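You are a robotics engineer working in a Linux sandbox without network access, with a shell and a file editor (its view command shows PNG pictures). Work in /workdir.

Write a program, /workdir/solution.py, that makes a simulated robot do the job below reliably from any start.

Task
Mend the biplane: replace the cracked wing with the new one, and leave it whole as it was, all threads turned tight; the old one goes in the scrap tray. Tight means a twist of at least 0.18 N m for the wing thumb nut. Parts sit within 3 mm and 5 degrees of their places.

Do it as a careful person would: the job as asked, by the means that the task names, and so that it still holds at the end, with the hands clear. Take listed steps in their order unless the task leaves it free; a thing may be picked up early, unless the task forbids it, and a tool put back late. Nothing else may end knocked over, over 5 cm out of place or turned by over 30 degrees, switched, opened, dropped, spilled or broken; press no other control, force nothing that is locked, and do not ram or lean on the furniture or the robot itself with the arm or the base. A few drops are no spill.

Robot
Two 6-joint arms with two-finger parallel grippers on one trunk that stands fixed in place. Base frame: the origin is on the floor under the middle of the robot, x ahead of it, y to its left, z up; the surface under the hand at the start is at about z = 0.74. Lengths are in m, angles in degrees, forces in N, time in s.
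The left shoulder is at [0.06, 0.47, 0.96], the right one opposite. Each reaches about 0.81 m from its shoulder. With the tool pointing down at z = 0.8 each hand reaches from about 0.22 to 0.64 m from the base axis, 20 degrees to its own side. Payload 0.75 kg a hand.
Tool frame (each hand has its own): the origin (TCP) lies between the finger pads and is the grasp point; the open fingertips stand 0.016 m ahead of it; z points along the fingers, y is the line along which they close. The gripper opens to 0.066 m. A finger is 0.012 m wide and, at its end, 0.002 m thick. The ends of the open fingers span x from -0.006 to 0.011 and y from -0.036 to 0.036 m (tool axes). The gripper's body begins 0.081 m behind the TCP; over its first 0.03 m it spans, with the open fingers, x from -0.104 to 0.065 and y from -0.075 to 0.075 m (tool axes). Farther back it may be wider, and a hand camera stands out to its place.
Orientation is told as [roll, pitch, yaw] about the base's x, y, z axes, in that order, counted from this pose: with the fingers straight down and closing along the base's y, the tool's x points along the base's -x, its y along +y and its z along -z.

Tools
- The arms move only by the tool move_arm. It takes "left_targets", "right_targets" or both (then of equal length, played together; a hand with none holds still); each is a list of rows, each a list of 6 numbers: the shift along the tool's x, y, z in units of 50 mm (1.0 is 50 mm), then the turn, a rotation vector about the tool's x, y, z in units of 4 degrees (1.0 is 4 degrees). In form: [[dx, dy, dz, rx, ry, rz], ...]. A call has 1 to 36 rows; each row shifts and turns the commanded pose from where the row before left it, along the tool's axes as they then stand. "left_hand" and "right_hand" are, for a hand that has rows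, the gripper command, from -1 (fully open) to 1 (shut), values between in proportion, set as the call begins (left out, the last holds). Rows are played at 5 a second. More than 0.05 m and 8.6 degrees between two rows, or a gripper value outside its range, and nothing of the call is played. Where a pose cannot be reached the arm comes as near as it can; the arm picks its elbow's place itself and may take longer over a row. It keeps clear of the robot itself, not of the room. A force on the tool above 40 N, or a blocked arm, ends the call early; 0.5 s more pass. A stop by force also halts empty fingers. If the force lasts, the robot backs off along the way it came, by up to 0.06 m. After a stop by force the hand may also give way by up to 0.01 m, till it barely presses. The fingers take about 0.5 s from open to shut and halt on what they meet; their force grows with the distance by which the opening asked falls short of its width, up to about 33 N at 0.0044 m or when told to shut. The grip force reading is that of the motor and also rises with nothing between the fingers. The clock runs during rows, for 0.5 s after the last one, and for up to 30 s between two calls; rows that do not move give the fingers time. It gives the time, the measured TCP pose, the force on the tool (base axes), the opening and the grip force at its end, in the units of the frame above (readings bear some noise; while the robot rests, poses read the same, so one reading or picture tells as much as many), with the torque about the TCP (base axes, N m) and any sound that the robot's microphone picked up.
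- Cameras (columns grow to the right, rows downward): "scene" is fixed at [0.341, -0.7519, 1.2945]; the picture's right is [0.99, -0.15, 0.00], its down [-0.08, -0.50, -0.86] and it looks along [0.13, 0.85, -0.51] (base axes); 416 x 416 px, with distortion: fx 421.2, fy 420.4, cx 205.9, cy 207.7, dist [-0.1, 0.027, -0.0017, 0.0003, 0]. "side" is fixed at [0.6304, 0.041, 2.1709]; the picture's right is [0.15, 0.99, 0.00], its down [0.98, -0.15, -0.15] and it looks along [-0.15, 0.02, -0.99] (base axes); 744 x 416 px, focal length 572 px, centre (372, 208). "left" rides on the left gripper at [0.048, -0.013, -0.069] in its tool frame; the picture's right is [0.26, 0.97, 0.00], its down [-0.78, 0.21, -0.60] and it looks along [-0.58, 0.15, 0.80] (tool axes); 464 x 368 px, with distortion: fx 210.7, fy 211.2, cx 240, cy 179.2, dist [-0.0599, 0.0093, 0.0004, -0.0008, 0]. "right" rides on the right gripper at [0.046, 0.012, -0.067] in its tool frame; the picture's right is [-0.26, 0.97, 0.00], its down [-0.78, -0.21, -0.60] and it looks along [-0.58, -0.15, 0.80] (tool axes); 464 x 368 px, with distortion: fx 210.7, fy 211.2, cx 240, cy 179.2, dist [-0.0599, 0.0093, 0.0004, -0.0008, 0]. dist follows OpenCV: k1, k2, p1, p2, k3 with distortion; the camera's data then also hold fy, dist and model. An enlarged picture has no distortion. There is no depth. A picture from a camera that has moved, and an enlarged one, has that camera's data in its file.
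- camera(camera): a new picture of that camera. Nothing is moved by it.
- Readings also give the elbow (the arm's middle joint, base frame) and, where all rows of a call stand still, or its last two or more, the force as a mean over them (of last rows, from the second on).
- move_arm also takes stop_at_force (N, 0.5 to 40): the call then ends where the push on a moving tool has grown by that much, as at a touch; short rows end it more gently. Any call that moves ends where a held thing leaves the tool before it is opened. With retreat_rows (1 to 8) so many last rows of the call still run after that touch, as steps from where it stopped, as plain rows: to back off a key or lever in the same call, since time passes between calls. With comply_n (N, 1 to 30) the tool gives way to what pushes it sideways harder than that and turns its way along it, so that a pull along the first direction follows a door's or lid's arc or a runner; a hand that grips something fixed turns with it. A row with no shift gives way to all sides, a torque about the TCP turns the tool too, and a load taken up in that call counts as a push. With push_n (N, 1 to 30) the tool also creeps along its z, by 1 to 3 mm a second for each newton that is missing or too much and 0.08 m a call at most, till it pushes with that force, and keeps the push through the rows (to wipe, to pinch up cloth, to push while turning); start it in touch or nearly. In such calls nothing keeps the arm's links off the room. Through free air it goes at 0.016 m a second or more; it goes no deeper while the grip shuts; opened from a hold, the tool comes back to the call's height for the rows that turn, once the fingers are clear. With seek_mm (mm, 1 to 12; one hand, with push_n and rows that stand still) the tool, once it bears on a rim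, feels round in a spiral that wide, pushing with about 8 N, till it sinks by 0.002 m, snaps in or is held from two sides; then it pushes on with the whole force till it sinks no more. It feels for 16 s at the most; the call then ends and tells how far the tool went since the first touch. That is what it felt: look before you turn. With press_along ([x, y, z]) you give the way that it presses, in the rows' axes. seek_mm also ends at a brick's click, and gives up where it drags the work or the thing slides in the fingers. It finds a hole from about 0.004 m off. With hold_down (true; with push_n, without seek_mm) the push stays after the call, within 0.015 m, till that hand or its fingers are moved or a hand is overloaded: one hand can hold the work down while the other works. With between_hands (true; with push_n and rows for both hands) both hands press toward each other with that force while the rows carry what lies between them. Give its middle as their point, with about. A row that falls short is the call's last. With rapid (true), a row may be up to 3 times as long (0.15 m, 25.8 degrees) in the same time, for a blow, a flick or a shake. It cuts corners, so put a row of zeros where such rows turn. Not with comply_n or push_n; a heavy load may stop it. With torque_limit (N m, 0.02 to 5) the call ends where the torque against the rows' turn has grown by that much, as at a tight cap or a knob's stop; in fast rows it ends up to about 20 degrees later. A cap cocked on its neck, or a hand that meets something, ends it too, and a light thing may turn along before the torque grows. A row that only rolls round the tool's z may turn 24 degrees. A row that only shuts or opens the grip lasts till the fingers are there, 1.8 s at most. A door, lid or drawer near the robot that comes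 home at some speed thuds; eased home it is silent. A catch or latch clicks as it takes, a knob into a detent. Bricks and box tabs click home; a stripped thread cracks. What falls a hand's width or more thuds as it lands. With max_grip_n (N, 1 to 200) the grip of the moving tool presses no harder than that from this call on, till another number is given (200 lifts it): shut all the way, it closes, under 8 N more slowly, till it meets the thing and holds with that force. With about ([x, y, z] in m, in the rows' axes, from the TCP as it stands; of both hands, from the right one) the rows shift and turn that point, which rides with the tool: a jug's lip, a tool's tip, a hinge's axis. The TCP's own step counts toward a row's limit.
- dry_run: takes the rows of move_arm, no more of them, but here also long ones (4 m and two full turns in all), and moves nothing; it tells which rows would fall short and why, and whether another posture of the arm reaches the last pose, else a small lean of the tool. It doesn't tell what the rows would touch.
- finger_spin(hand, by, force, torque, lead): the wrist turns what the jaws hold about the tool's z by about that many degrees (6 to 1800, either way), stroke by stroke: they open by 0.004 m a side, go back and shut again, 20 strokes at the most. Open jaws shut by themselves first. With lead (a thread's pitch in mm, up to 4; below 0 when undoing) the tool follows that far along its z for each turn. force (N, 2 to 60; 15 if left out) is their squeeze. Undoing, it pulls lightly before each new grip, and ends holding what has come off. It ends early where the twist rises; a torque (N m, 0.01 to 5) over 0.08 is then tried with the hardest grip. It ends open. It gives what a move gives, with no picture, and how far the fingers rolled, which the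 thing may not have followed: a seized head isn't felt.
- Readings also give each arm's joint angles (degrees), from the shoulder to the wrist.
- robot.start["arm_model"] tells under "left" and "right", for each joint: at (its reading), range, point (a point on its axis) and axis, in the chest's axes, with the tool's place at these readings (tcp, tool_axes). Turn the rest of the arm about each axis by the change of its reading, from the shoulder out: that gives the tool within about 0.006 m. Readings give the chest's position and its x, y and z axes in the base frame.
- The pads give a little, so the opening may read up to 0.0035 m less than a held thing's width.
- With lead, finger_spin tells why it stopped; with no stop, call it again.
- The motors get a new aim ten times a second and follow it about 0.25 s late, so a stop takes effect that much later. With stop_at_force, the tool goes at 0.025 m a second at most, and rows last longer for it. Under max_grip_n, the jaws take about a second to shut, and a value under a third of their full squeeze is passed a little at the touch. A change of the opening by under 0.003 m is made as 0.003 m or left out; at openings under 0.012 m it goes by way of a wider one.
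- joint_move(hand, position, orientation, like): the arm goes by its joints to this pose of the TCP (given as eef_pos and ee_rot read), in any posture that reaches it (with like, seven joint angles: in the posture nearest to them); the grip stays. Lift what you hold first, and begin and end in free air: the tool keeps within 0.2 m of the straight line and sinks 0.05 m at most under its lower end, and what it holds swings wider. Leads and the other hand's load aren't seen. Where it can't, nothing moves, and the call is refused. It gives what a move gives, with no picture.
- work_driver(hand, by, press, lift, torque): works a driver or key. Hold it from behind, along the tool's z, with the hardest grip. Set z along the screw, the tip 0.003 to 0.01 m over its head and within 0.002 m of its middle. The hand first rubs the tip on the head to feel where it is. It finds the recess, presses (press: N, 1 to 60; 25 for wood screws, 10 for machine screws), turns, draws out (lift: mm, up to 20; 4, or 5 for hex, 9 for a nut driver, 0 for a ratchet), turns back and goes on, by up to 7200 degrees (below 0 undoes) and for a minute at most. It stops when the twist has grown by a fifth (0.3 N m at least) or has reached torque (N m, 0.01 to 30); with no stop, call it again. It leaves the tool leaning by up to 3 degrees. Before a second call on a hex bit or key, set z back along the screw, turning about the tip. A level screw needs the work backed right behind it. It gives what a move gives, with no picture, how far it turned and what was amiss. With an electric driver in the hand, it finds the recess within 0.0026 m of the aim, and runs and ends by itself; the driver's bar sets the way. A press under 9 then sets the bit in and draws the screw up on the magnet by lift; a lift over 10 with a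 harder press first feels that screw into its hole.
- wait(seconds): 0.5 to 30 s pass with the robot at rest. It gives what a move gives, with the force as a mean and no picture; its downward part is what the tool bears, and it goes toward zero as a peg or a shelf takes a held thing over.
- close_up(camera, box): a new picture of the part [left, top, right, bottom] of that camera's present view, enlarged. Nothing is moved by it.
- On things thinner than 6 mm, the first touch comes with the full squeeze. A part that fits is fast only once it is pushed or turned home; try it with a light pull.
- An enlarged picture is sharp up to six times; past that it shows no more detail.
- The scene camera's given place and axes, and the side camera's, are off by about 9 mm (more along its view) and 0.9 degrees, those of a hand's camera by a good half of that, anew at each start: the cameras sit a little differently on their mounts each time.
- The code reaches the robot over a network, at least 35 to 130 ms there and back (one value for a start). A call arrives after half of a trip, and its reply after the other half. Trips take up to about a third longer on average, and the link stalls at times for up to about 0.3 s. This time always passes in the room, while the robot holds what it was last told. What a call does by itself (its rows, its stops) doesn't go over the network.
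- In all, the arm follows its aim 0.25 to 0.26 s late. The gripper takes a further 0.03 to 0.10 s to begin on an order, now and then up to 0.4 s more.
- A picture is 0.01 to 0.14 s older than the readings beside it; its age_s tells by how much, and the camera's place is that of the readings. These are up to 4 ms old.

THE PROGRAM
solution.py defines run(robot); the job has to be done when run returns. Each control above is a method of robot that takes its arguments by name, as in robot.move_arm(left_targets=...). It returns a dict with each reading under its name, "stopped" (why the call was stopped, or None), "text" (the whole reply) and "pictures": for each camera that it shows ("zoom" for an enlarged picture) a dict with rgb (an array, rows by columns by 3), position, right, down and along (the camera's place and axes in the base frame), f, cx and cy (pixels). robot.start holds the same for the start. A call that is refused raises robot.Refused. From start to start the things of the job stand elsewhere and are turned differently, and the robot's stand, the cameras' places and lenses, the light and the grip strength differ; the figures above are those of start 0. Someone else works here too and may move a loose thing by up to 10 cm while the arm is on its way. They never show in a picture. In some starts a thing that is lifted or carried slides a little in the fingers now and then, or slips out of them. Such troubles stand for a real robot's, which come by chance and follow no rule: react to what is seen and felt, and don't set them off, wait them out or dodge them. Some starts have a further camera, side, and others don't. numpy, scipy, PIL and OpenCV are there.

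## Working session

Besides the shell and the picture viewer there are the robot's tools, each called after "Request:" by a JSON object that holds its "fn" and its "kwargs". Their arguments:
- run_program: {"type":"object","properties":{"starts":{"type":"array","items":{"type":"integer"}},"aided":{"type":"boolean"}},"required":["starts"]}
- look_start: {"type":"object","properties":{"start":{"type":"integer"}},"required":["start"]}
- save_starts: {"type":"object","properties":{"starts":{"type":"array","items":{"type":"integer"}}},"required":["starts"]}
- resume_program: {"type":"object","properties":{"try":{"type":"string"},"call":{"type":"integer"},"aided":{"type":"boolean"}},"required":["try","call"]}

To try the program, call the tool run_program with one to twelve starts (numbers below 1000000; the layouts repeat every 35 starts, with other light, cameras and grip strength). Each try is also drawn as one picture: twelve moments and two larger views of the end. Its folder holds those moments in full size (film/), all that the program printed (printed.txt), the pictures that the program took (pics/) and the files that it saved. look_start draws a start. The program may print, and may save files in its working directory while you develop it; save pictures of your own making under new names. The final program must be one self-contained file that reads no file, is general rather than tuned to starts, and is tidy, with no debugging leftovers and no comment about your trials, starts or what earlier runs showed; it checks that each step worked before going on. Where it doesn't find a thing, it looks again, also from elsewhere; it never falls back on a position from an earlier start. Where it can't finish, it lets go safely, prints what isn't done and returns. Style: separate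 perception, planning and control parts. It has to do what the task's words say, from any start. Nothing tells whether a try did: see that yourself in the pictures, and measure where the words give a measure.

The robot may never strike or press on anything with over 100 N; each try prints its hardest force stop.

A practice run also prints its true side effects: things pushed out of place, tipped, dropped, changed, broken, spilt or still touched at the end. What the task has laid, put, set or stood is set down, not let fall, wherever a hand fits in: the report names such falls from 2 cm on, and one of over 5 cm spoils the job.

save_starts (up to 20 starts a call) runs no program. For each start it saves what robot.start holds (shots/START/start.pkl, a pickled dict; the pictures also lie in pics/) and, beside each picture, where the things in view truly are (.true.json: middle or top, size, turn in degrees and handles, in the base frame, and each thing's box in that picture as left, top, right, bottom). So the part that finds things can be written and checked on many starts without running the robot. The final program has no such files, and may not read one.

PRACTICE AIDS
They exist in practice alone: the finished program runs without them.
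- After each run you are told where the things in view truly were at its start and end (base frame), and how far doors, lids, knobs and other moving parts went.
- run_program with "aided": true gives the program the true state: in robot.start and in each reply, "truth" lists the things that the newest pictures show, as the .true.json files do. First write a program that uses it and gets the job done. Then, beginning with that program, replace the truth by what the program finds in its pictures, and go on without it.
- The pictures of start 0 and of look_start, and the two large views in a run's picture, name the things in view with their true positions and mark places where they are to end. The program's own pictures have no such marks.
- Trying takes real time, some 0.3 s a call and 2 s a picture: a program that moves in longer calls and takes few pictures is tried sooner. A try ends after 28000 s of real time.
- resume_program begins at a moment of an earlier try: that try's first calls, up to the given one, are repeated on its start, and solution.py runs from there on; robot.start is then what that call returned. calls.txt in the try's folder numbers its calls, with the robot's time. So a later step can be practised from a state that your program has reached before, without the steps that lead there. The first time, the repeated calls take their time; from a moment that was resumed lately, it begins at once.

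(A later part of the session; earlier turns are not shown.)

```bash
cd /workdir; cat src/p_salvage.py
```

```text
# =============================================================================
# Control: finding a part that has fallen or been moved, and setting it upright
# =============================================================================

LEAST_MATCH, GOOD_MATCH = 0.55, 0.8


class Salvage:
    """Looks for a part from several sides, and turns it step by step till it lies ready for its usual grasp."""

    def __init__(self, handler):
        self.handler, self.kit, self.scout, self.room = handler, handler.kit, handler.scout, handler.room
        self.eyes, self.world, self.plans = handler.eyes, handler.world, Regrasp(handler.room)

    def loose_parts(self):
        return [thing for thing in self.world.known if thing in self.kit.parts and not thing.carrier]

    @staticmethod
    def enlarged(shot, point, size):
        """The view of a snapshot round a point, enlarged if what is there is small."""
        seen = apply(inverse(shot.camera()), point)
        half = (size + 0.06) * shot.view.focal[0] / norm(seen)
        middle = np.clip(shot.view.project(seen), half, (shot.view.width - half, shot.view.height - half))
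        return Snapshot(shot.hand, np.r_[middle - half, middle + half]) if half < 120 else shot

    def circle(self, hand, point, size=None):
        """Snapshots of a point from three sides: close ones of a thing of this size, or else wide ones.

        The known things are measured anew in them, and a part close by that shows in none has been knocked.
        """
        self.scout.clear_for(hand)
        shots, sighted = [], []
        for roll in (-110.0, 0.0, 110.0):
            heading = bearing(hand.outward(point)) + roll
            back, height = (0.11, max(TRANSIT, point[2] + 0.11)) if size else (0.06, LOOKOUT)
            goal = hand.within_reach(flat(*point[:2], height, heading) @ down(-back, 0, 0, 0))
            if self.plans.clearances(hand, goal[None], OPEN, [])[0] < 0.015:
                goal = at_height(goal, LOOKOUT)
            hand.travel(goal, goal[2, 3])
            shot = Snapshot(hand)
            sighted += [thing for thing in self.world.known if not thing.carrier and self.eyes.sight_any(shot, thing)]
            shots.append(self.enlarged(shot, point, size) if size else shot)
        for part in self.loose_parts():
            if part not in sighted and norm(self.world.place(part)[:2, 3] - point[:2]) < 0.13:
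                raise Lost(part, self.world.place(part))
        return shots

    def surveys(self, hands, near):
        yield self.circle(hands[0], near)
        for hand in hands:
            yield self.scout.tour(hand)

    def leads(self, part, hands, near):
        """Points at which a part may be: its last place, then what shows round it, then all over the table."""
        yield near
        for shots in self.surveys(hands, near):
            traces = Traces(part, self.world, shots)
            for guess in traces.guesses()[:3]:
                trace("candidate", apply(guess, traces.middle) * 1000, round(float(traces.match(guess)), 2))  #DEV
                if traces.match(guess) > LEAST_MATCH / 2:
                    yield apply(guess, traces.middle)

    def find(self, part, hands, near):
        """The traces of a part, its pose, and the close snapshots that show it."""
        tried, best_match, best = [], LEAST_MATCH, None
        for point in self.leads(part, hands, near):
            if any(norm(point - other) < 0.04 for other in tried):
                continue
            tried.append(point)
            hand = hands[0] if hands[0].radius(point) < 0.66 else self.scout.nearer_hand(shift(*point))
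            shots = self.circle(hand, point, np.ptp(part.shape.patch) / 2)
            traces = Traces(part, self.world, shots)
            for guess in traces.guesses()[:2]:
                place = traces.refine(guess)
                match = traces.match(place)
                report_guess(self, traces, place)  #DEV
                if match > best_match:
                    best_match, best = match, (traces, place, shots)
                if match > GOOD_MATCH:
                    return best
        if best is None:
            raise DeadEnd(f"the {part.name} is nowhere to be seen")
        return best

    def lies_ready(self, part, hands, place, shots):
        """Whether a part sits on the stud, or lies so that its usual grasp works; if so it is entered in the map."""
        if not self.eyes.enter_if_level(shots, part, place):
            return False
        tools = np.array([self.world.place(part) @ grasp(part, flip) for flip in turns_of(part.shape)])
        for hand in hands if part is self.kit.old_wing else hands[:1]:
            gaps = self.plans.clearances(hand, shift(z=2 * MM) @ tools, OPEN, self.plans.solids(but=part))
            gaps = [gap for gap, tool in zip(gaps, tools) if hand.reaches(shift(z=0.03) @ tool, margin=3.0)]
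            if part.carrier or gaps and min(gaps) > 3 * MM:
                return True
        self.world.forget(part)
        return False

    def take_up(self, hand, traces, place, hold, width):
        """Grip a part, following its traces on the way to it, and lift it; tells whether it lay as was thought."""
        self.scout.clear_for(hand)
        hand.travel(at_height(place @ hold @ shift(z=-0.06), TRANSIT), TRANSIT)
        for distance in (0.06, 0.025):
            hand.move(place @ hold @ shift(z=-distance))
            traces.add(Snapshot(hand), weight=0.15 / distance)
            hand.set_grip(width + PINCH_PLAY)
            before, place = place, traces.polish(place)
            place = traces.on_floor(place) @ turn("z", nearest_turn(before, place, traces.part.shape.symmetry))
            gap = self.plans.clearances(hand, (place @ hold)[None], width + PINCH_PLAY, self.plans.solids())[0]
            trace("polish", difference(place, before) * S6, round(float(traces.match(place)), 2), "gap", round(gap * 1000, 1))  #DEV
            if traces.match(place) < LEAST_MATCH / 2 or norm(difference(place, before)[:3]) > 0.012 or gap < -3 * MM:
                return False
        hand.ease(place @ hold, step=0.008)
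        hand.servo(lambda: place @ hold, MM, twist=2.0, tries=5)
        hand.grip(traces.part, place, width)
        trace("gripped", hand.reading("width"), hand.miss(place @ hold) * S6)  #DEV
        if not self.eyes.on_stud(place):
            hand.ease(hand.pose() @ shift(z=-0.03), step=0.008)
        elif place[2, 2] > 0.9:
            self.handler.draw_off(hand)
        hand.ease(hand.within_reach(at_height(hand.pose(), TRANSIT)), step=0.01)
        return True

    def set_down(self, hand, near, pull):
        """Set the held part on a free spot as nearly upright as may be; gives the place."""
        goal = self.plans.landing(hand, near, pull)
        hand.travel(shift(z=0.025) @ goal, TRANSIT)
        hand.ease(shift(z=-3 * MM) @ goal)
        trace("landed", hand.miss(goal) * S6, hand.reading("ft_force"))  #DEV
        place = hand.pose() @ hand.load_pose
        hand.let_go(hand.load_width + PINCH_PLAY)
        hand.ease(hand.within_reach(hand.pose() @ shift(z=-0.05)), step=0.008)
        hand.rise(TRANSIT)
        hand.set_grip(OPEN)
        return place

    def make_room(self, hand, traces, place):
        """Move a loose part away that is close to one that rests on the table; tells whether there was one."""
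        part = traces.part
        if not traces.at_rest(place[None])[0] or traces.gaps(place[None])[0] > 4 * MM:
            return False
        own, skin = [apply(place, solid) for solid in part.shape.solids], apply(place, part.shape.skin[:, :3])
        for other in self.loose_parts():
            there = self.world.place(other)
            tools = np.array([there @ grasp(other, flip) for flip in turns_of(other.shape)])
            distance = np.linalg.norm(skin[:, None, :2] - apply(there, other.shape.skin[::3, :3])[:, :2], axis=-1).min()
            if distance < 0.03 and hand.reaches(tools[0]) and self.plans.clearances(hand, shift(z=2 * MM) @ tools, OPEN, own).min() > 0:
                self.room.spots[part] = place
                self.handler.pick(hand, other)
                self.handler.taken_from[other] = None
                self.handler.park(hand)
                del self.room.spots[part]
                return True
        return False

    def turn_up(self, hands, traces, place, failures):
        """Move a part to a free spot, within reach of the first hand and more upright; gives its new place."""
        for hand in hands:
            for hold, width in list(islice(self.plans.grasps(hand, traces.part, place), 1 + failures))[-1:]:
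                if not self.take_up(hand, traces, place, hold, width):
                    self.back_off(hand)
                    return place
                stays = hand is hands[0] or traces.part is self.kit.old_wing
                return self.set_down(hand, *((place[:3, 3], 0.02) if stays else (hands[0].arm.shoulder, 0.3)))
        raise Setback(f"the {traces.part.name} lies where the hands cannot get at it")

    def restore(self, part, hands, near):
        """Get a part back into the map, for the first of these hands to work with."""
        self.world.forget(part)
        part.carrier, failures = None, 0
        near = np.r_[near[:2], min(near[2], TABLE + 0.06)]
        for _ in range(8):
            traces, place, shots = self.find(part, hands, near)
            near = apply(place, traces.middle)
            if self.lies_ready(part, hands, place, shots):
                return
            if self.make_room(hands[0], traces, place):
                continue
            try:
                near = apply(self.turn_up(hands, traces, place, failures), traces.middle)
            except Setback as trouble:
                print(f"Setback: {trouble}.")
                trace("SETBACK", trouble)  #DEV
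                failures += 1
                if isinstance(trouble, Dropped):
                    near[:2] = trouble.last_place[:2, 3]
                for hand in hands:
                    self.back_off(hand)
            if failures == 4:
                break
        raise DeadEnd(f"the {part.name} cannot be set upright")

    def back_off(self, hand):
        if hand.load:
            self.set_down(hand, hand.pose()[:3, 3], 0.02)
        elif hand.pose()[2, 3] < TRANSIT - 0.01:
            hand.ease(hand.within_reach(hand.pose() @ shift(z=-0.04)), step=0.008)
            hand.rise(TRANSIT)
        if hand.reading("width") < OPEN - 3 * MM:
            hand.set_grip(OPEN)
```

```bash
cd /workdir; cat src/q_job.py src/z_dev.py
```

```text
# =============================================================================
# The job
# =============================================================================

ATTEMPTS = 8


class Job:
    def __init__(self, robot):
        self.link, self.kit = Link(robot), Kit()
        self.world = Map(self.kit.things)
        self.hands = [Hand(self.link, self.world, side) for side in SIDES]
        self.eyes = Eyes(self.kit, self.world)
        self.scout = Scout(self.hands, self.eyes)
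        self.room = Room(self.world)
        self.handler = Handler(self.kit, self.scout, self.room)
        self.nut_work, self.salvage = NutWork(self.handler), Salvage(self.handler)
        self.worker = self.helper = self.plane_home = None
        self.missing = {}

    def steps(self):
        kit = self.kit
        return [("find the things", self.survey),
                ("bring the plane within reach", self.draw_plane_near),
                ("take off the thumb nut", self.take_off_nut),
                ("take off the upper wing", lambda: self.take_off(kit.upper_wing)),
                ("take off the cabin", lambda: self.take_off(kit.cabin)),
                ("put the cracked wing in the scrap tray", self.scrap_old_wing),
                ("put on the new wing", lambda: self.put_on(kit.new_wing)),
                ("put on the cabin", lambda: self.put_on(kit.cabin)),
                ("put on the upper wing", lambda: self.put_on(kit.upper_wing)),
                ("put on and tighten the thumb nut", self.put_on_nut),
                ("put the plane back in its place", self.return_plane)]

    def survey(self):
        kit, world = self.kit, self.world
        shots = [shot for hand in self.hands[::-1] for shot in self.scout.tour(hand)]
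        for part in kit.mounted():
            world.put(part, np.eye(4), 0.3 * MM, 2.0)
            world.forget(part)
        for thing in (kit.new_wing, kit.plane):
            if not self.scout.search(thing, shots):
                raise Setback(f"the {thing.name} is nowhere to be seen")
        world.known += kit.mounted()
        if not any(self.eyes.locate(shot, kit.tray) for shot in shots) and not self.scout.search(kit.tray, shots):
            raise Setback("the scrap tray is nowhere to be seen")
        self.helper = self.scout.nearer_hand(world.place(kit.tray))
        self.worker, = (hand for hand in self.hands if hand is not self.helper)
        for shot in shots:
            for thing in (kit.new_wing, kit.plane, kit.tray):
                self.eyes.sight_any(shot, thing)
        self.scout.confirm(self.helper, kit.tray)
        for hand in self.hands:
            self.room.heights[hand] = self.eyes.table_heights([shot for shot in shots if shot.hand is hand])

    def draw_plane_near(self):
        self.scout.confirm(self.worker, self.kit.plane)
        place = self.world.place(self.kit.plane)
        if self.plane_home is None:
            self.plane_home = place
        excess = self.worker.radius(place[:3, 3]) - EASY_REACH
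        if excess > 0.008:
            self.nut_work.carry_plane(self.worker, shift(*-excess * self.worker.outward(place[:3, 3])) @ place)
            if self.worker.radius(self.world.place(self.kit.plane)[:3, 3]) > EASY_REACH + 0.012:
                raise Setback("the plane did not come along")

    def plane_is_home(self):
        way = inverse(self.plane_home) @ self.world.place(self.kit.plane)
        return norm(apply(way, PLANE_MIDDLE) - PLANE_MIDDLE) < 0.035 and abs(yaw_of(way)) < 20

    def return_plane(self):
        self.scout.confirm(self.worker, self.kit.plane)
        if not self.plane_is_home():
            self.nut_work.carry_plane(self.worker, self.plane_home)
            if not self.plane_is_home():
                raise Setback("the plane did not come along")

    def take_off_nut(self):
        kit = self.kit
        for part in (kit.upper_wing, kit.cabin):
            self.room.reserve(self.worker, part, self.world.place(kit.plane)[:3, 3])
        if kit.nut.carrier:
            self.nut_work.undo(self.worker)
        self.take_off(kit.nut)

    def take_off(self, part):
        if self.worker.load is not part and not self.is_clear_of_plane(part):
            self.handler.pick(self.worker, part)
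            self.handler.taken_from[part] = None
        if self.worker.load is part:
            self.handler.park(self.worker)

    def is_clear_of_plane(self, part):
        places = [self.world.place(thing)[:2, 3] for thing in (part, self.kit.plane)]
        return norm(places[0] - places[1]) > 0.17

    def is_scrapped(self):
        wing, tray = self.kit.old_wing, self.kit.tray
        corners = apply(inverse(self.world.place(tray)) @ self.world.place(wing), wing.shape.solids[0])
        return wing in self.world.known and (abs(corners[:, :2]) < tray.shape.patch.max(0)).all()

    def scrap_old_wing(self):
        wing, tray, hand = self.kit.old_wing, self.kit.tray, self.helper
        if not self.is_scrapped():
            if not hand.load and not self.worker.load:
                at_hand = not wing.carrier and self.scout.nearer_hand(self.world.place(wing)) is hand
                self.handler.pick(hand if at_hand else self.worker, wing)
            if self.worker.load:
                hand_over(self.worker, hand, self.eyes)
            self.handler.taken_from[wing] = None
            self.scout.confirm(hand, tray)
            places = [at_height(self.world.place(tray), TRAY_FLOOR + wing.height) @ turn("z", yaw) for yaw in (0, 180)]
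            best = self.room.best_tool(hand, [place @ inverse(hand.load_pose) for place in places], but=[tray])
            self.handler.put(hand, places[best], TRAY_FLOOR, within=tray)
        for thing in (tray, wing):
            self.scout.confirm(hand, thing)
        if not self.is_scrapped():
            raise Setback("the cracked wing does not lie in the scrap tray")

    def put_on(self, part):
        if part.carrier:
            return
        if self.worker.load is not part:
            self.handler.pick(self.worker, part, self.handler.seats(part))
        self.handler.mount(self.worker)

    def put_on_nut(self):
        nut = self.kit.nut
        if not nut.carrier:
            if self.worker.load is not nut:
                self.handler.pick(self.worker, nut)
            self.nut_work.start_thread(self.worker)
        self.nut_work.tighten(self.worker)

    def recover(self, setback):
        """Get ready to try a step again: empty the hands if need be, and find what is missing."""
        if isinstance(setback, Dropped) and not setback.thing.carrier:
            self.world.put(setback.thing, setback.last_place)
            self.world.forget(setback.thing)
            self.missing[setback.thing] = setback.last_place
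        elif type(setback) is Lost:
            self.missing[setback.thing.carrier or setback.thing] = setback.last_place
        for hand in self.hands:
            if type(setback) is not Lost or hand.load and (hand.load.carrier or setback.thing in self.kit.parts):
                self.handler.unload(hand)
        for thing in sorted(self.missing, key=lambda thing: (thing in self.kit.parts, -thing.shape.patch.max())):
            last_place = self.missing[thing]
            if thing in self.kit.parts:
                self.salvage.restore(thing, (self.worker, self.helper), last_place[:3, 3])
            elif thing is self.kit.tray:
                self.scout.find(thing, last_place, self.helper)
            else:
                self.find_plane(last_place)
            report_found(self, thing)  #DEV
            del self.missing[thing]

    def find_plane(self, last_place):
        """Find the plane after someone else has moved it, and take that as its place."""
        before = self.world.place(self.kit.plane)
        self.scout.find(self.kit.plane, last_place, self.worker)
        if self.plane_home is not None:
            self.plane_home = self.world.place(self.kit.plane) @ inverse(before) @ self.plane_home

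    def attempt(self, step):
        setbacks = []
        while len(setbacks) < ATTEMPTS and sum(isinstance(setback, DeadEnd) for setback in setbacks) < 2:
            try:
                if setbacks:
                    self.recover(setbacks[-1])
                return step()
            except Setback as trouble:
                print(f"Setback: {trouble}.")
                trace("SETBACK", trouble, getattr(trouble, "last_place", np.eye(4))[:3, 3] * 1000)  #DEV
                setbacks.append(trouble)
        raise setbacks[-1]

    def withdraw(self):
        """Set down what the hands hold, and take them clear of the work."""
        for hand in self.hands:
            for _ in range(ATTEMPTS):
                try:
                    self.handler.unload(hand)
                    self.scout.rest(hand)
                    break
                except Setback as trouble:
                    print(f"Setback: {trouble}.")

    def run(self):
        steps = self.steps()
        for number, (name, step) in enumerate(steps):
            if skip(self, number, name): continue  #DEV
            try:
                self.attempt(step)
            except Setback:
                print("Not done: " + "; ".join(name for name, _ in steps[number:]) + ".")
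                break
        self.withdraw()


import pickle, sys, time, io, zlib, base64
np.set_printoptions(precision=2, suppress=True, linewidth=200)
S6=np.array([1000,1000,1000,57.3,57.3,57.3])
LOG = []; BASE=[0]; TRUTH = {}; FIRST=[0]; LAST=[99]; AIDED=[False]; BLOB=None
OUT = open('out.txt', 'w')
COUNT=[0];CAP=[99]
def trace(*a):
    print(len(LOG)+BASE[0], *a, file=OUT, flush=True)
    COUNT[0]+=a[0]=='SETBACK'
    if COUNT[0]>CAP[0] or CAP[0]<99 and len(LOG)>850: CAP[0]=99;raise RuntimeError('practice cap')
_call = Link.call
def _logged(self, name, **k):
    r = _call(self, name, **k)
    keep = dict(r) if name in('camera','close_up') else {a:b for a,b in r.items() if a!='pictures'}
    LOG.append((len(LOG) + 1+BASE[0], name, k, keep, {a: b for a, b in self.readings.items() if a != 'pictures'}))
    for t in r.get('truth') or []:
        if 'centre' in t: TRUTH[t['name']] = t
    x=extra(r) if name=='move_arm' else ''
    if any(w in x.lower() for w in('sound','heard','thud','click','crack')): trace('TEXT',x)
    return r
Link.call = _logged
NAMES={'biplane':'biplane fuselage','cabin':'red cabin block','thumb nut':'wing thumb nut'}
def truth(name):
    t = TRUTH[NAMES.get(name,name)]; return flat(t['centre'][0], t['centre'][1], t['foot_top_z'][1], t['yaw'])
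def extra(r):
    return ' | '.join(l for l in r['text'].split('\n') if not l.startswith(('left_', 'right_', 'chest', 'time', 'left joints', 'right joints')))
def tt(*names): trace('   truth',[(n,TRUTH[n]['centre'],TRUTH[n]['yaw'],TRUTH[n]['tilt']) for n in names or TRUTH if n in TRUTH])
def probe(hand,part,tag):
    if not AIDED[0]: return
    hand.link.picture(hand.side)
    t=TRUTH.get(NAMES.get(part.name,part.name));f=TRUTH.get('biplane fuselage')
    if t and f:
        F=flat(*f['centre'],f['yaw']);d=apply(inverse(F),t['centre'])*1000-(0,-33.6,0)
        trace('PROBE',tag,part.name,'off',d[:2].round(1),'z',t['foot_top_z'],'yaw',wrap(t['yaw']-f['yaw'],180),'tilt',t['tilt'],'plane',f['centre'],f['yaw'],f['tilt'])
class Dump(pickle.Pickler):
    def persistent_id(self,o):
        if isinstance(o,type) and globals().get(o.__name__) is o and o.__module__==Job.__module__: return o.__name__
        if o is self.robot: return 'robot'
        if isinstance(o,dict) and 'rgb' in o: return 'none'
class Load(pickle.Unpickler):
    def persistent_load(self,n): return self.robot if n=='robot' else None if n=='none' else globals()[n]
def skip(job,number,name):
    if number<FIRST[0] or number>LAST[0]: return True
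    trace('=====',number,name,'t',job.link.readings['time'])
    save(job,number,number)
    return False
def report_found(job,thing):
    p=job.world.place(thing);t=TRUTH.get(NAMES.get(thing.name,thing.name),{})
    trace('FOUND',thing.name,p[:3,3]*1000,round(yaw_of(p)),round(tilt_of(p)),'truth',[t.get(k) for k in('centre','yaw','tilt','foot_top_z')])
def report_guess(s,T,p):
    t=TRUTH.get(NAMES.get(T.part.name,T.part.name),{})
    trace('GUESS',T.part.name,'centre',(apply(p,(0,0,-T.part.height/2))*1000).round(),'yaw',round(yaw_of(p)),'tilt',round(np.degrees(np.arccos(np.clip(p[2,2],-1,1)))),'match',round(float(T.match(p)),2),'truth',[t.get(k) for k in('centre','yaw','tilt')])
    save(JOB[0],f'g{len(LOG)+BASE[0]}',99)
JOB=[None]
def save(job,tag,number):
    f=open(f'ck_{tag}.pkl','wb');pickle.dump((len(LOG)+BASE[0],number),f);d=Dump(f);d.robot=job.link.robot;d.dump((job,TRUTH));f.close()
def run(robot):
    AIDED[0]='truth' in robot.start
    for t in robot.start.get('truth', []):
        if 'centre' in t: TRUTH[t['name']] = t
    try:
        if BLOB:
            f=io.BytesIO(zlib.decompress(base64.b64decode(BLOB)));BASE[0],FIRST[0]=pickle.load(f);l=Load(f);l.robot=robot;job,T=l.load();job.link.readings=robot.start
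            for k,v in T.items(): TRUTH.setdefault(k,v)
        else: job=Job(robot)
        JOB[0]=job
        if BLOB:
            for a,b in zip(job.kit.things,Kit().things): a.shape=b.shape;a.floors=getattr(b,'floors',None)
            job.salvage=Salvage(job.handler)
            for h in job.hands: h.load_width=h.load.width if h.load else 0.0
        experiment(job)
    except Exception:
        import traceback; trace(traceback.format_exc()); print('EXC',traceback.format_exc().split('\n')[-2])
    finally: pickle.dump((robot.start, LOG), open('log.pkl', 'wb'))
```

```bash
cd /workdir; cat src/a_geometry.py src/c_vision.py src/d_map.py
```

```text
from itertools import islice

import cv2
import numpy as np
from scipy.ndimage import map_coordinates
from scipy.spatial import ConvexHull
from scipy.spatial.transform import Rotation

# =============================================================================
# Geometry helpers. Poses are 4x4 matrices, lengths metres, yaws degrees.
# =============================================================================

MM = 0.001
TOOL_DOWN = np.diag([-1.0, 1.0, -1.0])


def pose(rotation=None, position=(0.0, 0.0, 0.0)):
    matrix = np.eye(4)
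    matrix[:3, 3] = position
    if rotation is not None:
        matrix[:3, :3] = rotation
    return matrix


def shift(x=0.0, y=0.0, z=0.0):
    return pose(None, (x, y, z))


def turn(axis, degrees):
    return pose(Rotation.from_euler(axis, degrees, degrees=True).as_matrix())


def flat(x, y, z, yaw):
    """A level pose."""
    return shift(x, y, z) @ turn("z", yaw)


def down(x, y, z, yaw, lean=0.0):
    """A pose of the tool that points down, leaning about the line along which the fingers close."""
    return flat(x, y, z, yaw) @ turn("y", lean) @ pose(TOOL_DOWN)


def inverse(matrix):
    rotation = matrix[:3, :3].T
    return pose(rotation, -rotation @ matrix[:3, 3])


def apply(matrix, points):
    return np.asarray(points, float) @ matrix[:3, :3].T + matrix[:3, 3]


def from_vector(vector):
    """The pose of a shift and a rotation vector."""
    return pose(cv2.Rodrigues(np.array(vector[3:], float))[0], vector[:3])


def to_vector(matrix):
    return np.r_[matrix[:3, 3], Rotation.from_matrix(matrix[:3, :3]).as_rotvec()]


def difference(goal, now):
    """Shift and rotation vector from one pose to another, in base axes."""
    return np.r_[goal[:3, 3] - now[:3, 3], Rotation.from_matrix(goal[:3, :3] @ now[:3, :3].T).as_rotvec()]


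def orthonormal(matrix):
    u, _, v = np.linalg.svd(matrix)
    return u @ v


def yaw_of(matrix):
    return bearing(matrix[:2, 0])


def tilt_of(matrix):
    return float(np.degrees(np.arccos(np.clip(abs(matrix[2, 2]), 0.0, 1.0))))


def at_height(matrix, z):
    return shift(z=z - matrix[2, 3]) @ matrix


def bearing(vector):
    return float(np.degrees(np.arctan2(vector[1], vector[0])))


def wrap(degrees, period=360.0):
    return (degrees + period / 2) % period - period / 2


def norm(vector):
    return float(np.linalg.norm(vector))


# =============================================================================
# Perception: pictures, and fitting a shape's edges to them
# =============================================================================

PIXEL_NOISE = 0.7
NUDGES = [from_vector(1e-6 * row) for row in np.eye(6)]


class View:
    """One picture with its lens model, and the solids that hide parts of the scene in it."""

    def __init__(self, picture):
        self.rgb = np.asarray(picture["rgb"], np.float32)
        self.height, self.width = self.rgb.shape[:2]
        self.focal = np.array([picture["f"], picture.get("fy", picture["f"])], float)
        self.centre = np.array([picture["cx"], picture["cy"]], float) - 0.5
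        self.distortion = np.array(picture.get("dist", np.zeros(5)), float)
        axes = np.array([picture["right"], picture["down"], picture["along"]], float).T
        self.given = pose(orthonormal(axes), picture["position"])
        self.screens = []
        self._blurred = {}

    def project(self, points):
        """Pixels of points given in the camera's frame."""
        depth = np.maximum(points[..., 2], 1e-3)
        x, y = points[..., 0] / depth, points[..., 1] / depth
        k1, k2, p1, p2, k3 = self.distortion
        r2 = np.minimum(x * x + y * y, 2.5)
        gain = 1 + r2 * (k1 + r2 * (k2 + r2 * k3))
        u = x * gain + 2 * p1 * x * y + p2 * (r2 + 2 * x * x)
        v = y * gain + p1 * (r2 + 2 * y * y) + 2 * p2 * x * y
        return np.stack([u, v], -1) * self.focal + self.centre

    def rays(self):
        """For each pixel, the point that it shows at a depth of one metre."""
        pixels = np.dstack(np.meshgrid(np.arange(self.width), np.arange(self.height))).astype(float)
        points = cv2.undistortPoints((pixels - self.centre).reshape(-1, 1, 2) / self.focal, np.eye(3), self.distortion)
        return np.dstack([points.reshape(self.height, self.width, 2), np.ones((self.height, self.width))])

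    def covered_by(self, solids):
        """Which pixels these solids cover, with some margin."""
        self.screen_off(solids, 3 * MM)
        covered = ~self.shows(self.rays()[1::3, 1::3])
        return cv2.resize(covered.astype(np.float32), (self.width, self.height)) > 0.1

    def blurred(self, sigma):
        if sigma not in self._blurred:
            self._blurred[sigma] = cv2.GaussianBlur(self.rgb, (0, 0), sigma)
        return self._blurred[sigma]

    def colours(self, pixels, sigma):
        image, where = self.blurred(sigma), [pixels[..., 1], pixels[..., 0]]
        return np.stack([map_coordinates(image[..., c], where, order=1, mode="nearest") for c in range(3)], -1)

    def indices(self, pixels):
        return (np.clip(np.rint(pixels[..., 1]), 0, self.height - 1).astype(int),
                np.clip(np.rint(pixels[..., 0]), 0, self.width - 1).astype(int))

    def screen_off(self, solids, margin=1.2 * MM):
        """Take these convex solids, given in the camera's frame, to hide what lies behind them."""
        self.screens = [ConvexHull(corners).equations - (0, 0, 0, margin) for corners in solids]

    def shows(self, points):
        pixels = self.project(points)
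        shown = (pixels > 2).all(-1) & (pixels < (self.width - 3, self.height - 3)).all(-1)
        shown &= (points[..., 2] > 0.01) & (np.linalg.norm(points[..., :2], axis=-1) < 1.6 * points[..., 2])
        short_of_point = 1 - 3 * MM / np.linalg.norm(points, axis=-1)
        for faces in self.screens:
            slope = points @ faces[:, :3].T + 1e-12
            crossing = -faces[:, 3] / slope
            enters = np.where(slope < 0, crossing, 0.0).max(-1)
            leaves = np.where(slope > 0, crossing, 1.0).min(-1)
            shown &= enters >= np.minimum(leaves, short_of_point)
        return shown


def find_edges(view, edges, placed, reach, sigma):
    """Look along each sample's normal for its edge: the pixels, the normals, and which were found."""
    points, rotation = apply(placed, edges[:, :3]), placed[:3, :3]
    pixels = view.project(points)
    tangents = view.project(points + 1e-4 * edges[:, 3:6] @ rotation.T) - pixels
    normals = np.c_[-tangents[:, 1], tangents[:, 0]]
    normals /= np.linalg.norm(normals, axis=1)[:, None] + 1e-12
    sides = view.project(points + 1e-4 * edges[:, 6:9] @ rotation.T) - pixels
    normals *= np.where((sides * normals).sum(1) < 0, -1.0, 1.0)[:, None]
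    steps = np.arange(-reach - 1, reach + 1.01, 0.5)
    profile = (view.colours(pixels[:, None] + steps[:, None] * normals[:, None], sigma) * edges[:, None, 9:12]).sum(-1)
    slope, steps = profile[:, 2:] - profile[:, :-2], steps[1:-1]
    peaks = (slope[:, 1:-1] >= slope[:, :-2]) & (slope[:, 1:-1] >= slope[:, 2:])
    best = 1 + np.argmax(peaks * slope[:, 1:-1] * (1 - 0.3 * (steps[1:-1] / reach) ** 2), 1)
    before, peak, after = (slope[np.arange(len(best)), best + k] for k in (-1, 0, 1))
    offset = steps[best] + 0.25 * np.clip((before - after) / np.minimum(before - 2 * peak + after, -1e-6), -2, 2)
    found = (peak > 3.0 / max(sigma, 1.0)) & (peak >= before) & (peak >= after)
    return pixels + offset[:, None] * normals, normals, found


def shown_edges(view, shape, placed):
    edges = shape.edges(inverse(placed)[:3, 3])
    return edges[view.shows(apply(placed, edges[:, :3]))]


class Fit:
    """A shape's pose in a camera's frame, and how well the picture bears it out along x and along y."""

    def __init__(self, placed, information, edges, matched):
        self.placed, self.information, self.matched = placed, information, int(matched.sum())
        groups = [abs(edges[:, 3 + axis]) < 0.7 for axis in (0, 1)]
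        self.share = min(matched[group].sum() / (group.sum() + 3) for group in groups)
        self.good = self.share > 0.55 and self.matched >= 25


def fit_edges(view, shape, guess, spread, prior=None, reaches=(8, 4, 2.5, 2, 2)):
    """Move a shape, within about `spread` of `prior` in its own axes, till its edges lie on those in the view."""
    prior = guess if prior is None else prior
    stiffness = 1 / np.asarray(spread, float) ** 2
    placed = guess
    for reach in reaches:
        edges = shown_edges(view, shape, placed)
        pixels, normals, found = find_edges(view, edges, placed, reach, 1.5 if reach > 6 else 1.0 if reach > 3 else 0.7)

        def residuals(at):
            return ((view.project(apply(at, edges[:, :3])) - pixels) * normals).sum(1)

        for iteration in range(4):
            error = residuals(placed)
            jacobian = np.stack([(residuals(placed @ nudge) - error) / 1e-6 for nudge in NUDGES], 1)
            scale = max(reach * 0.5 ** (iteration + 1), 0.5)
            weight = found / (1 + (error / scale) ** 2) ** 2 / PIXEL_NOISE ** 2
            information = jacobian.T @ (jacobian * weight[:, None])
            pull = jacobian.T @ (weight * error) + stiffness * to_vector(inverse(prior) @ placed)
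            placed = placed @ from_vector(-np.linalg.solve(information + np.diag(stiffness), pull))
    return Fit(placed, information, edges, found & (abs(residuals(placed)) < 1.0))


def search_edges(view, shape, guess, shifts, yaws=(0.0,), gap=2 * MM):
    """The best of a grid of shifts and yaws of a shape, by the contrast across its edges."""
    edges = shown_edges(view, shape, guess)
    edges = edges[::max(1, len(edges) // 100)]
    size = gap * view.focal[0] / max(norm(guess[:3, 3]), 0.05)
    image = view.blurred(round(max(0.7, 0.4 * size), 1))
    best_score, best = -np.inf, guess
    for yaw in yaws:
        turned = turn("z", yaw)
        points = apply(turned, edges[:, :3])[None] + shifts[:, None]
        across = gap * apply(turned, edges[:, 6:9])
        strong, weak = (image[view.indices(view.project(apply(guess, points + s * across)))] for s in (1, -1))
        scores = np.clip(((strong - weak) * edges[:, 9:12]).sum(-1), -30, 40).sum(1)
        k = int(np.argmax(scores))
        if scores[k] > best_score:
            best_score, best = scores[k], guess @ shift(*shifts[k]) @ turned
    return best


def grid(radius, step, heights=(0.0,)):
    line = np.arange(-round(radius / step), round(radius / step) + 1) * step
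    return np.array([(x, y, z) for x in line for y in line for z in heights])


def find_mount(view, opening, nominal):
    """Where a hand's camera truly sits in its tool's frame, from the outline of the fingers."""
    fingers = Fingers(opening)
    guess = search_edges(view, fingers, inverse(nominal), grid(14 * MM, MM, np.arange(-15, 16, 3) * MM), gap=MM)
    fit = fit_edges(view, fingers, guess, [0.02] * 3 + [0.005] * 3, reaches=(5, 3, 2, 2))
    return inverse(fit.placed)


# =============================================================================
# Perception: where the things are, and how far the arms' readings are off
# =============================================================================

SIDES = ("left", "right")
ARM_DOUBT = np.r_[np.radians([0.7, 1.0, 1.2, 2.0, 2.0, 2.0]), [0.0008] * 3, np.radians([0.5, 0.5, 0.5])]
SIGHTING_NOISE = np.r_[[0.00025] * 3, np.radians([0.15, 0.15, 0.1])]
DRIFT_PER_METRE = 0.25


class Map:
    """A Kalman filter over the errors of both arms and the places (x, y, yaw) of the things.

    The place of a mounted part counts from the thing that carries it.
    """

    def __init__(self, things):
        self.slots = {side: np.arange(12) + 12 * k for k, side in enumerate(SIDES)}
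        self.slots.update({thing: np.arange(3) + 24 + 3 * k for k, thing in enumerate(things)})
        self.state = np.zeros(24 + 3 * len(things))
        self.covariance = np.diag(np.r_[ARM_DOUBT, ARM_DOUBT, np.zeros(3 * len(things))] ** 2)
        self.known, self.last_seen_from = [], {}

    def arm_errors(self, side):
        return self.state[self.slots[side]]

    def put(self, thing, place, doubt=0.03, yaw_doubt=15.0):
        """Enter a thing, forgetting what was known of it."""
        slot = self.slots[thing]
        self.state[slot] = place[0, 3], place[1, 3], np.radians(yaw_of(place))
        self.covariance[slot, :] = self.covariance[:, slot] = 0
        self.loosen(thing, doubt, yaw_doubt)
        if thing not in self.known:
            self.known.append(thing)

    def forget(self, thing):
        if thing in self.known:
            self.known.remove(thing)

    def loosen(self, thing, doubt, yaw_doubt):
        """The thing may have shifted and turned by about this much."""
        slot = self.slots[thing]
        self.covariance[slot, slot] += np.array([doubt, doubt, np.radians(yaw_doubt)]) ** 2

    def offset(self, thing, state=None):
        x, y, yaw = (self.state if state is None else state)[self.slots[thing]]
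        return flat(x, y, 0.0, np.degrees(yaw))

    def place(self, thing, state=None):
        base = self.offset(thing.carrier, state) if thing.carrier else np.eye(4)
        return base @ self.offset(thing, state) @ shift(z=thing.level)

    def seen_in(self, shot, thing, state=None):
        """The thing's pose in the frame of the camera that took a snapshot."""
        state = self.state if state is None else state
        return inverse(shot.camera(state[self.slots[shot.side]])) @ self.place(thing, state)

    def drift(self, shot):
        """An arm's errors change as it goes to another posture."""
        arm, here = self.slots[shot.side], shot.camera(np.zeros(12))
        way = difference(here, self.last_seen_from.get(shot.side, here))
        self.last_seen_from[shot.side] = here
        self.covariance[arm, arm] += (ARM_DOUBT * DRIFT_PER_METRE * (norm(way[:3]) + 0.1 * norm(way[3:]))) ** 2

    def update(self, shot, thing, fit, most_surprise):
        """Take in a sighting of a level thing, unless it is too far from what was expected."""
        self.drift(shot)
        noise = np.linalg.inv(fit.information + np.eye(6)) + np.diag(SIGHTING_NOISE ** 2)
        involved = np.concatenate([self.slots[key] for key in (shot.side, thing, thing.carrier) if key])

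        def miss(state):
            return to_vector(inverse(fit.placed) @ self.seen_in(shot, thing, state))

        state = self.state
        for _ in range(3):
            error, jacobian = miss(state), np.zeros((6, len(state)))
            for k in involved:
                jacobian[:, k] = (miss(state + 1e-6 * np.eye(len(state))[k]) - error) / 1e-6
            innovation = -error - jacobian @ (self.state - state)
            spread = jacobian @ self.covariance @ jacobian.T + noise
            gain = self.covariance @ jacobian.T @ np.linalg.inv(spread)
            state = self.state + gain @ innovation
        surprise = innovation @ np.linalg.solve(spread, innovation)
        trace("update", thing.name, fit.matched, round(fit.share, 2), innovation * S6, round(surprise, 1))  #DEV
        if surprise > most_surprise:
            return False
        self.state, self.covariance = state, self.covariance - gain @ spread @ gain.T
        return True
```

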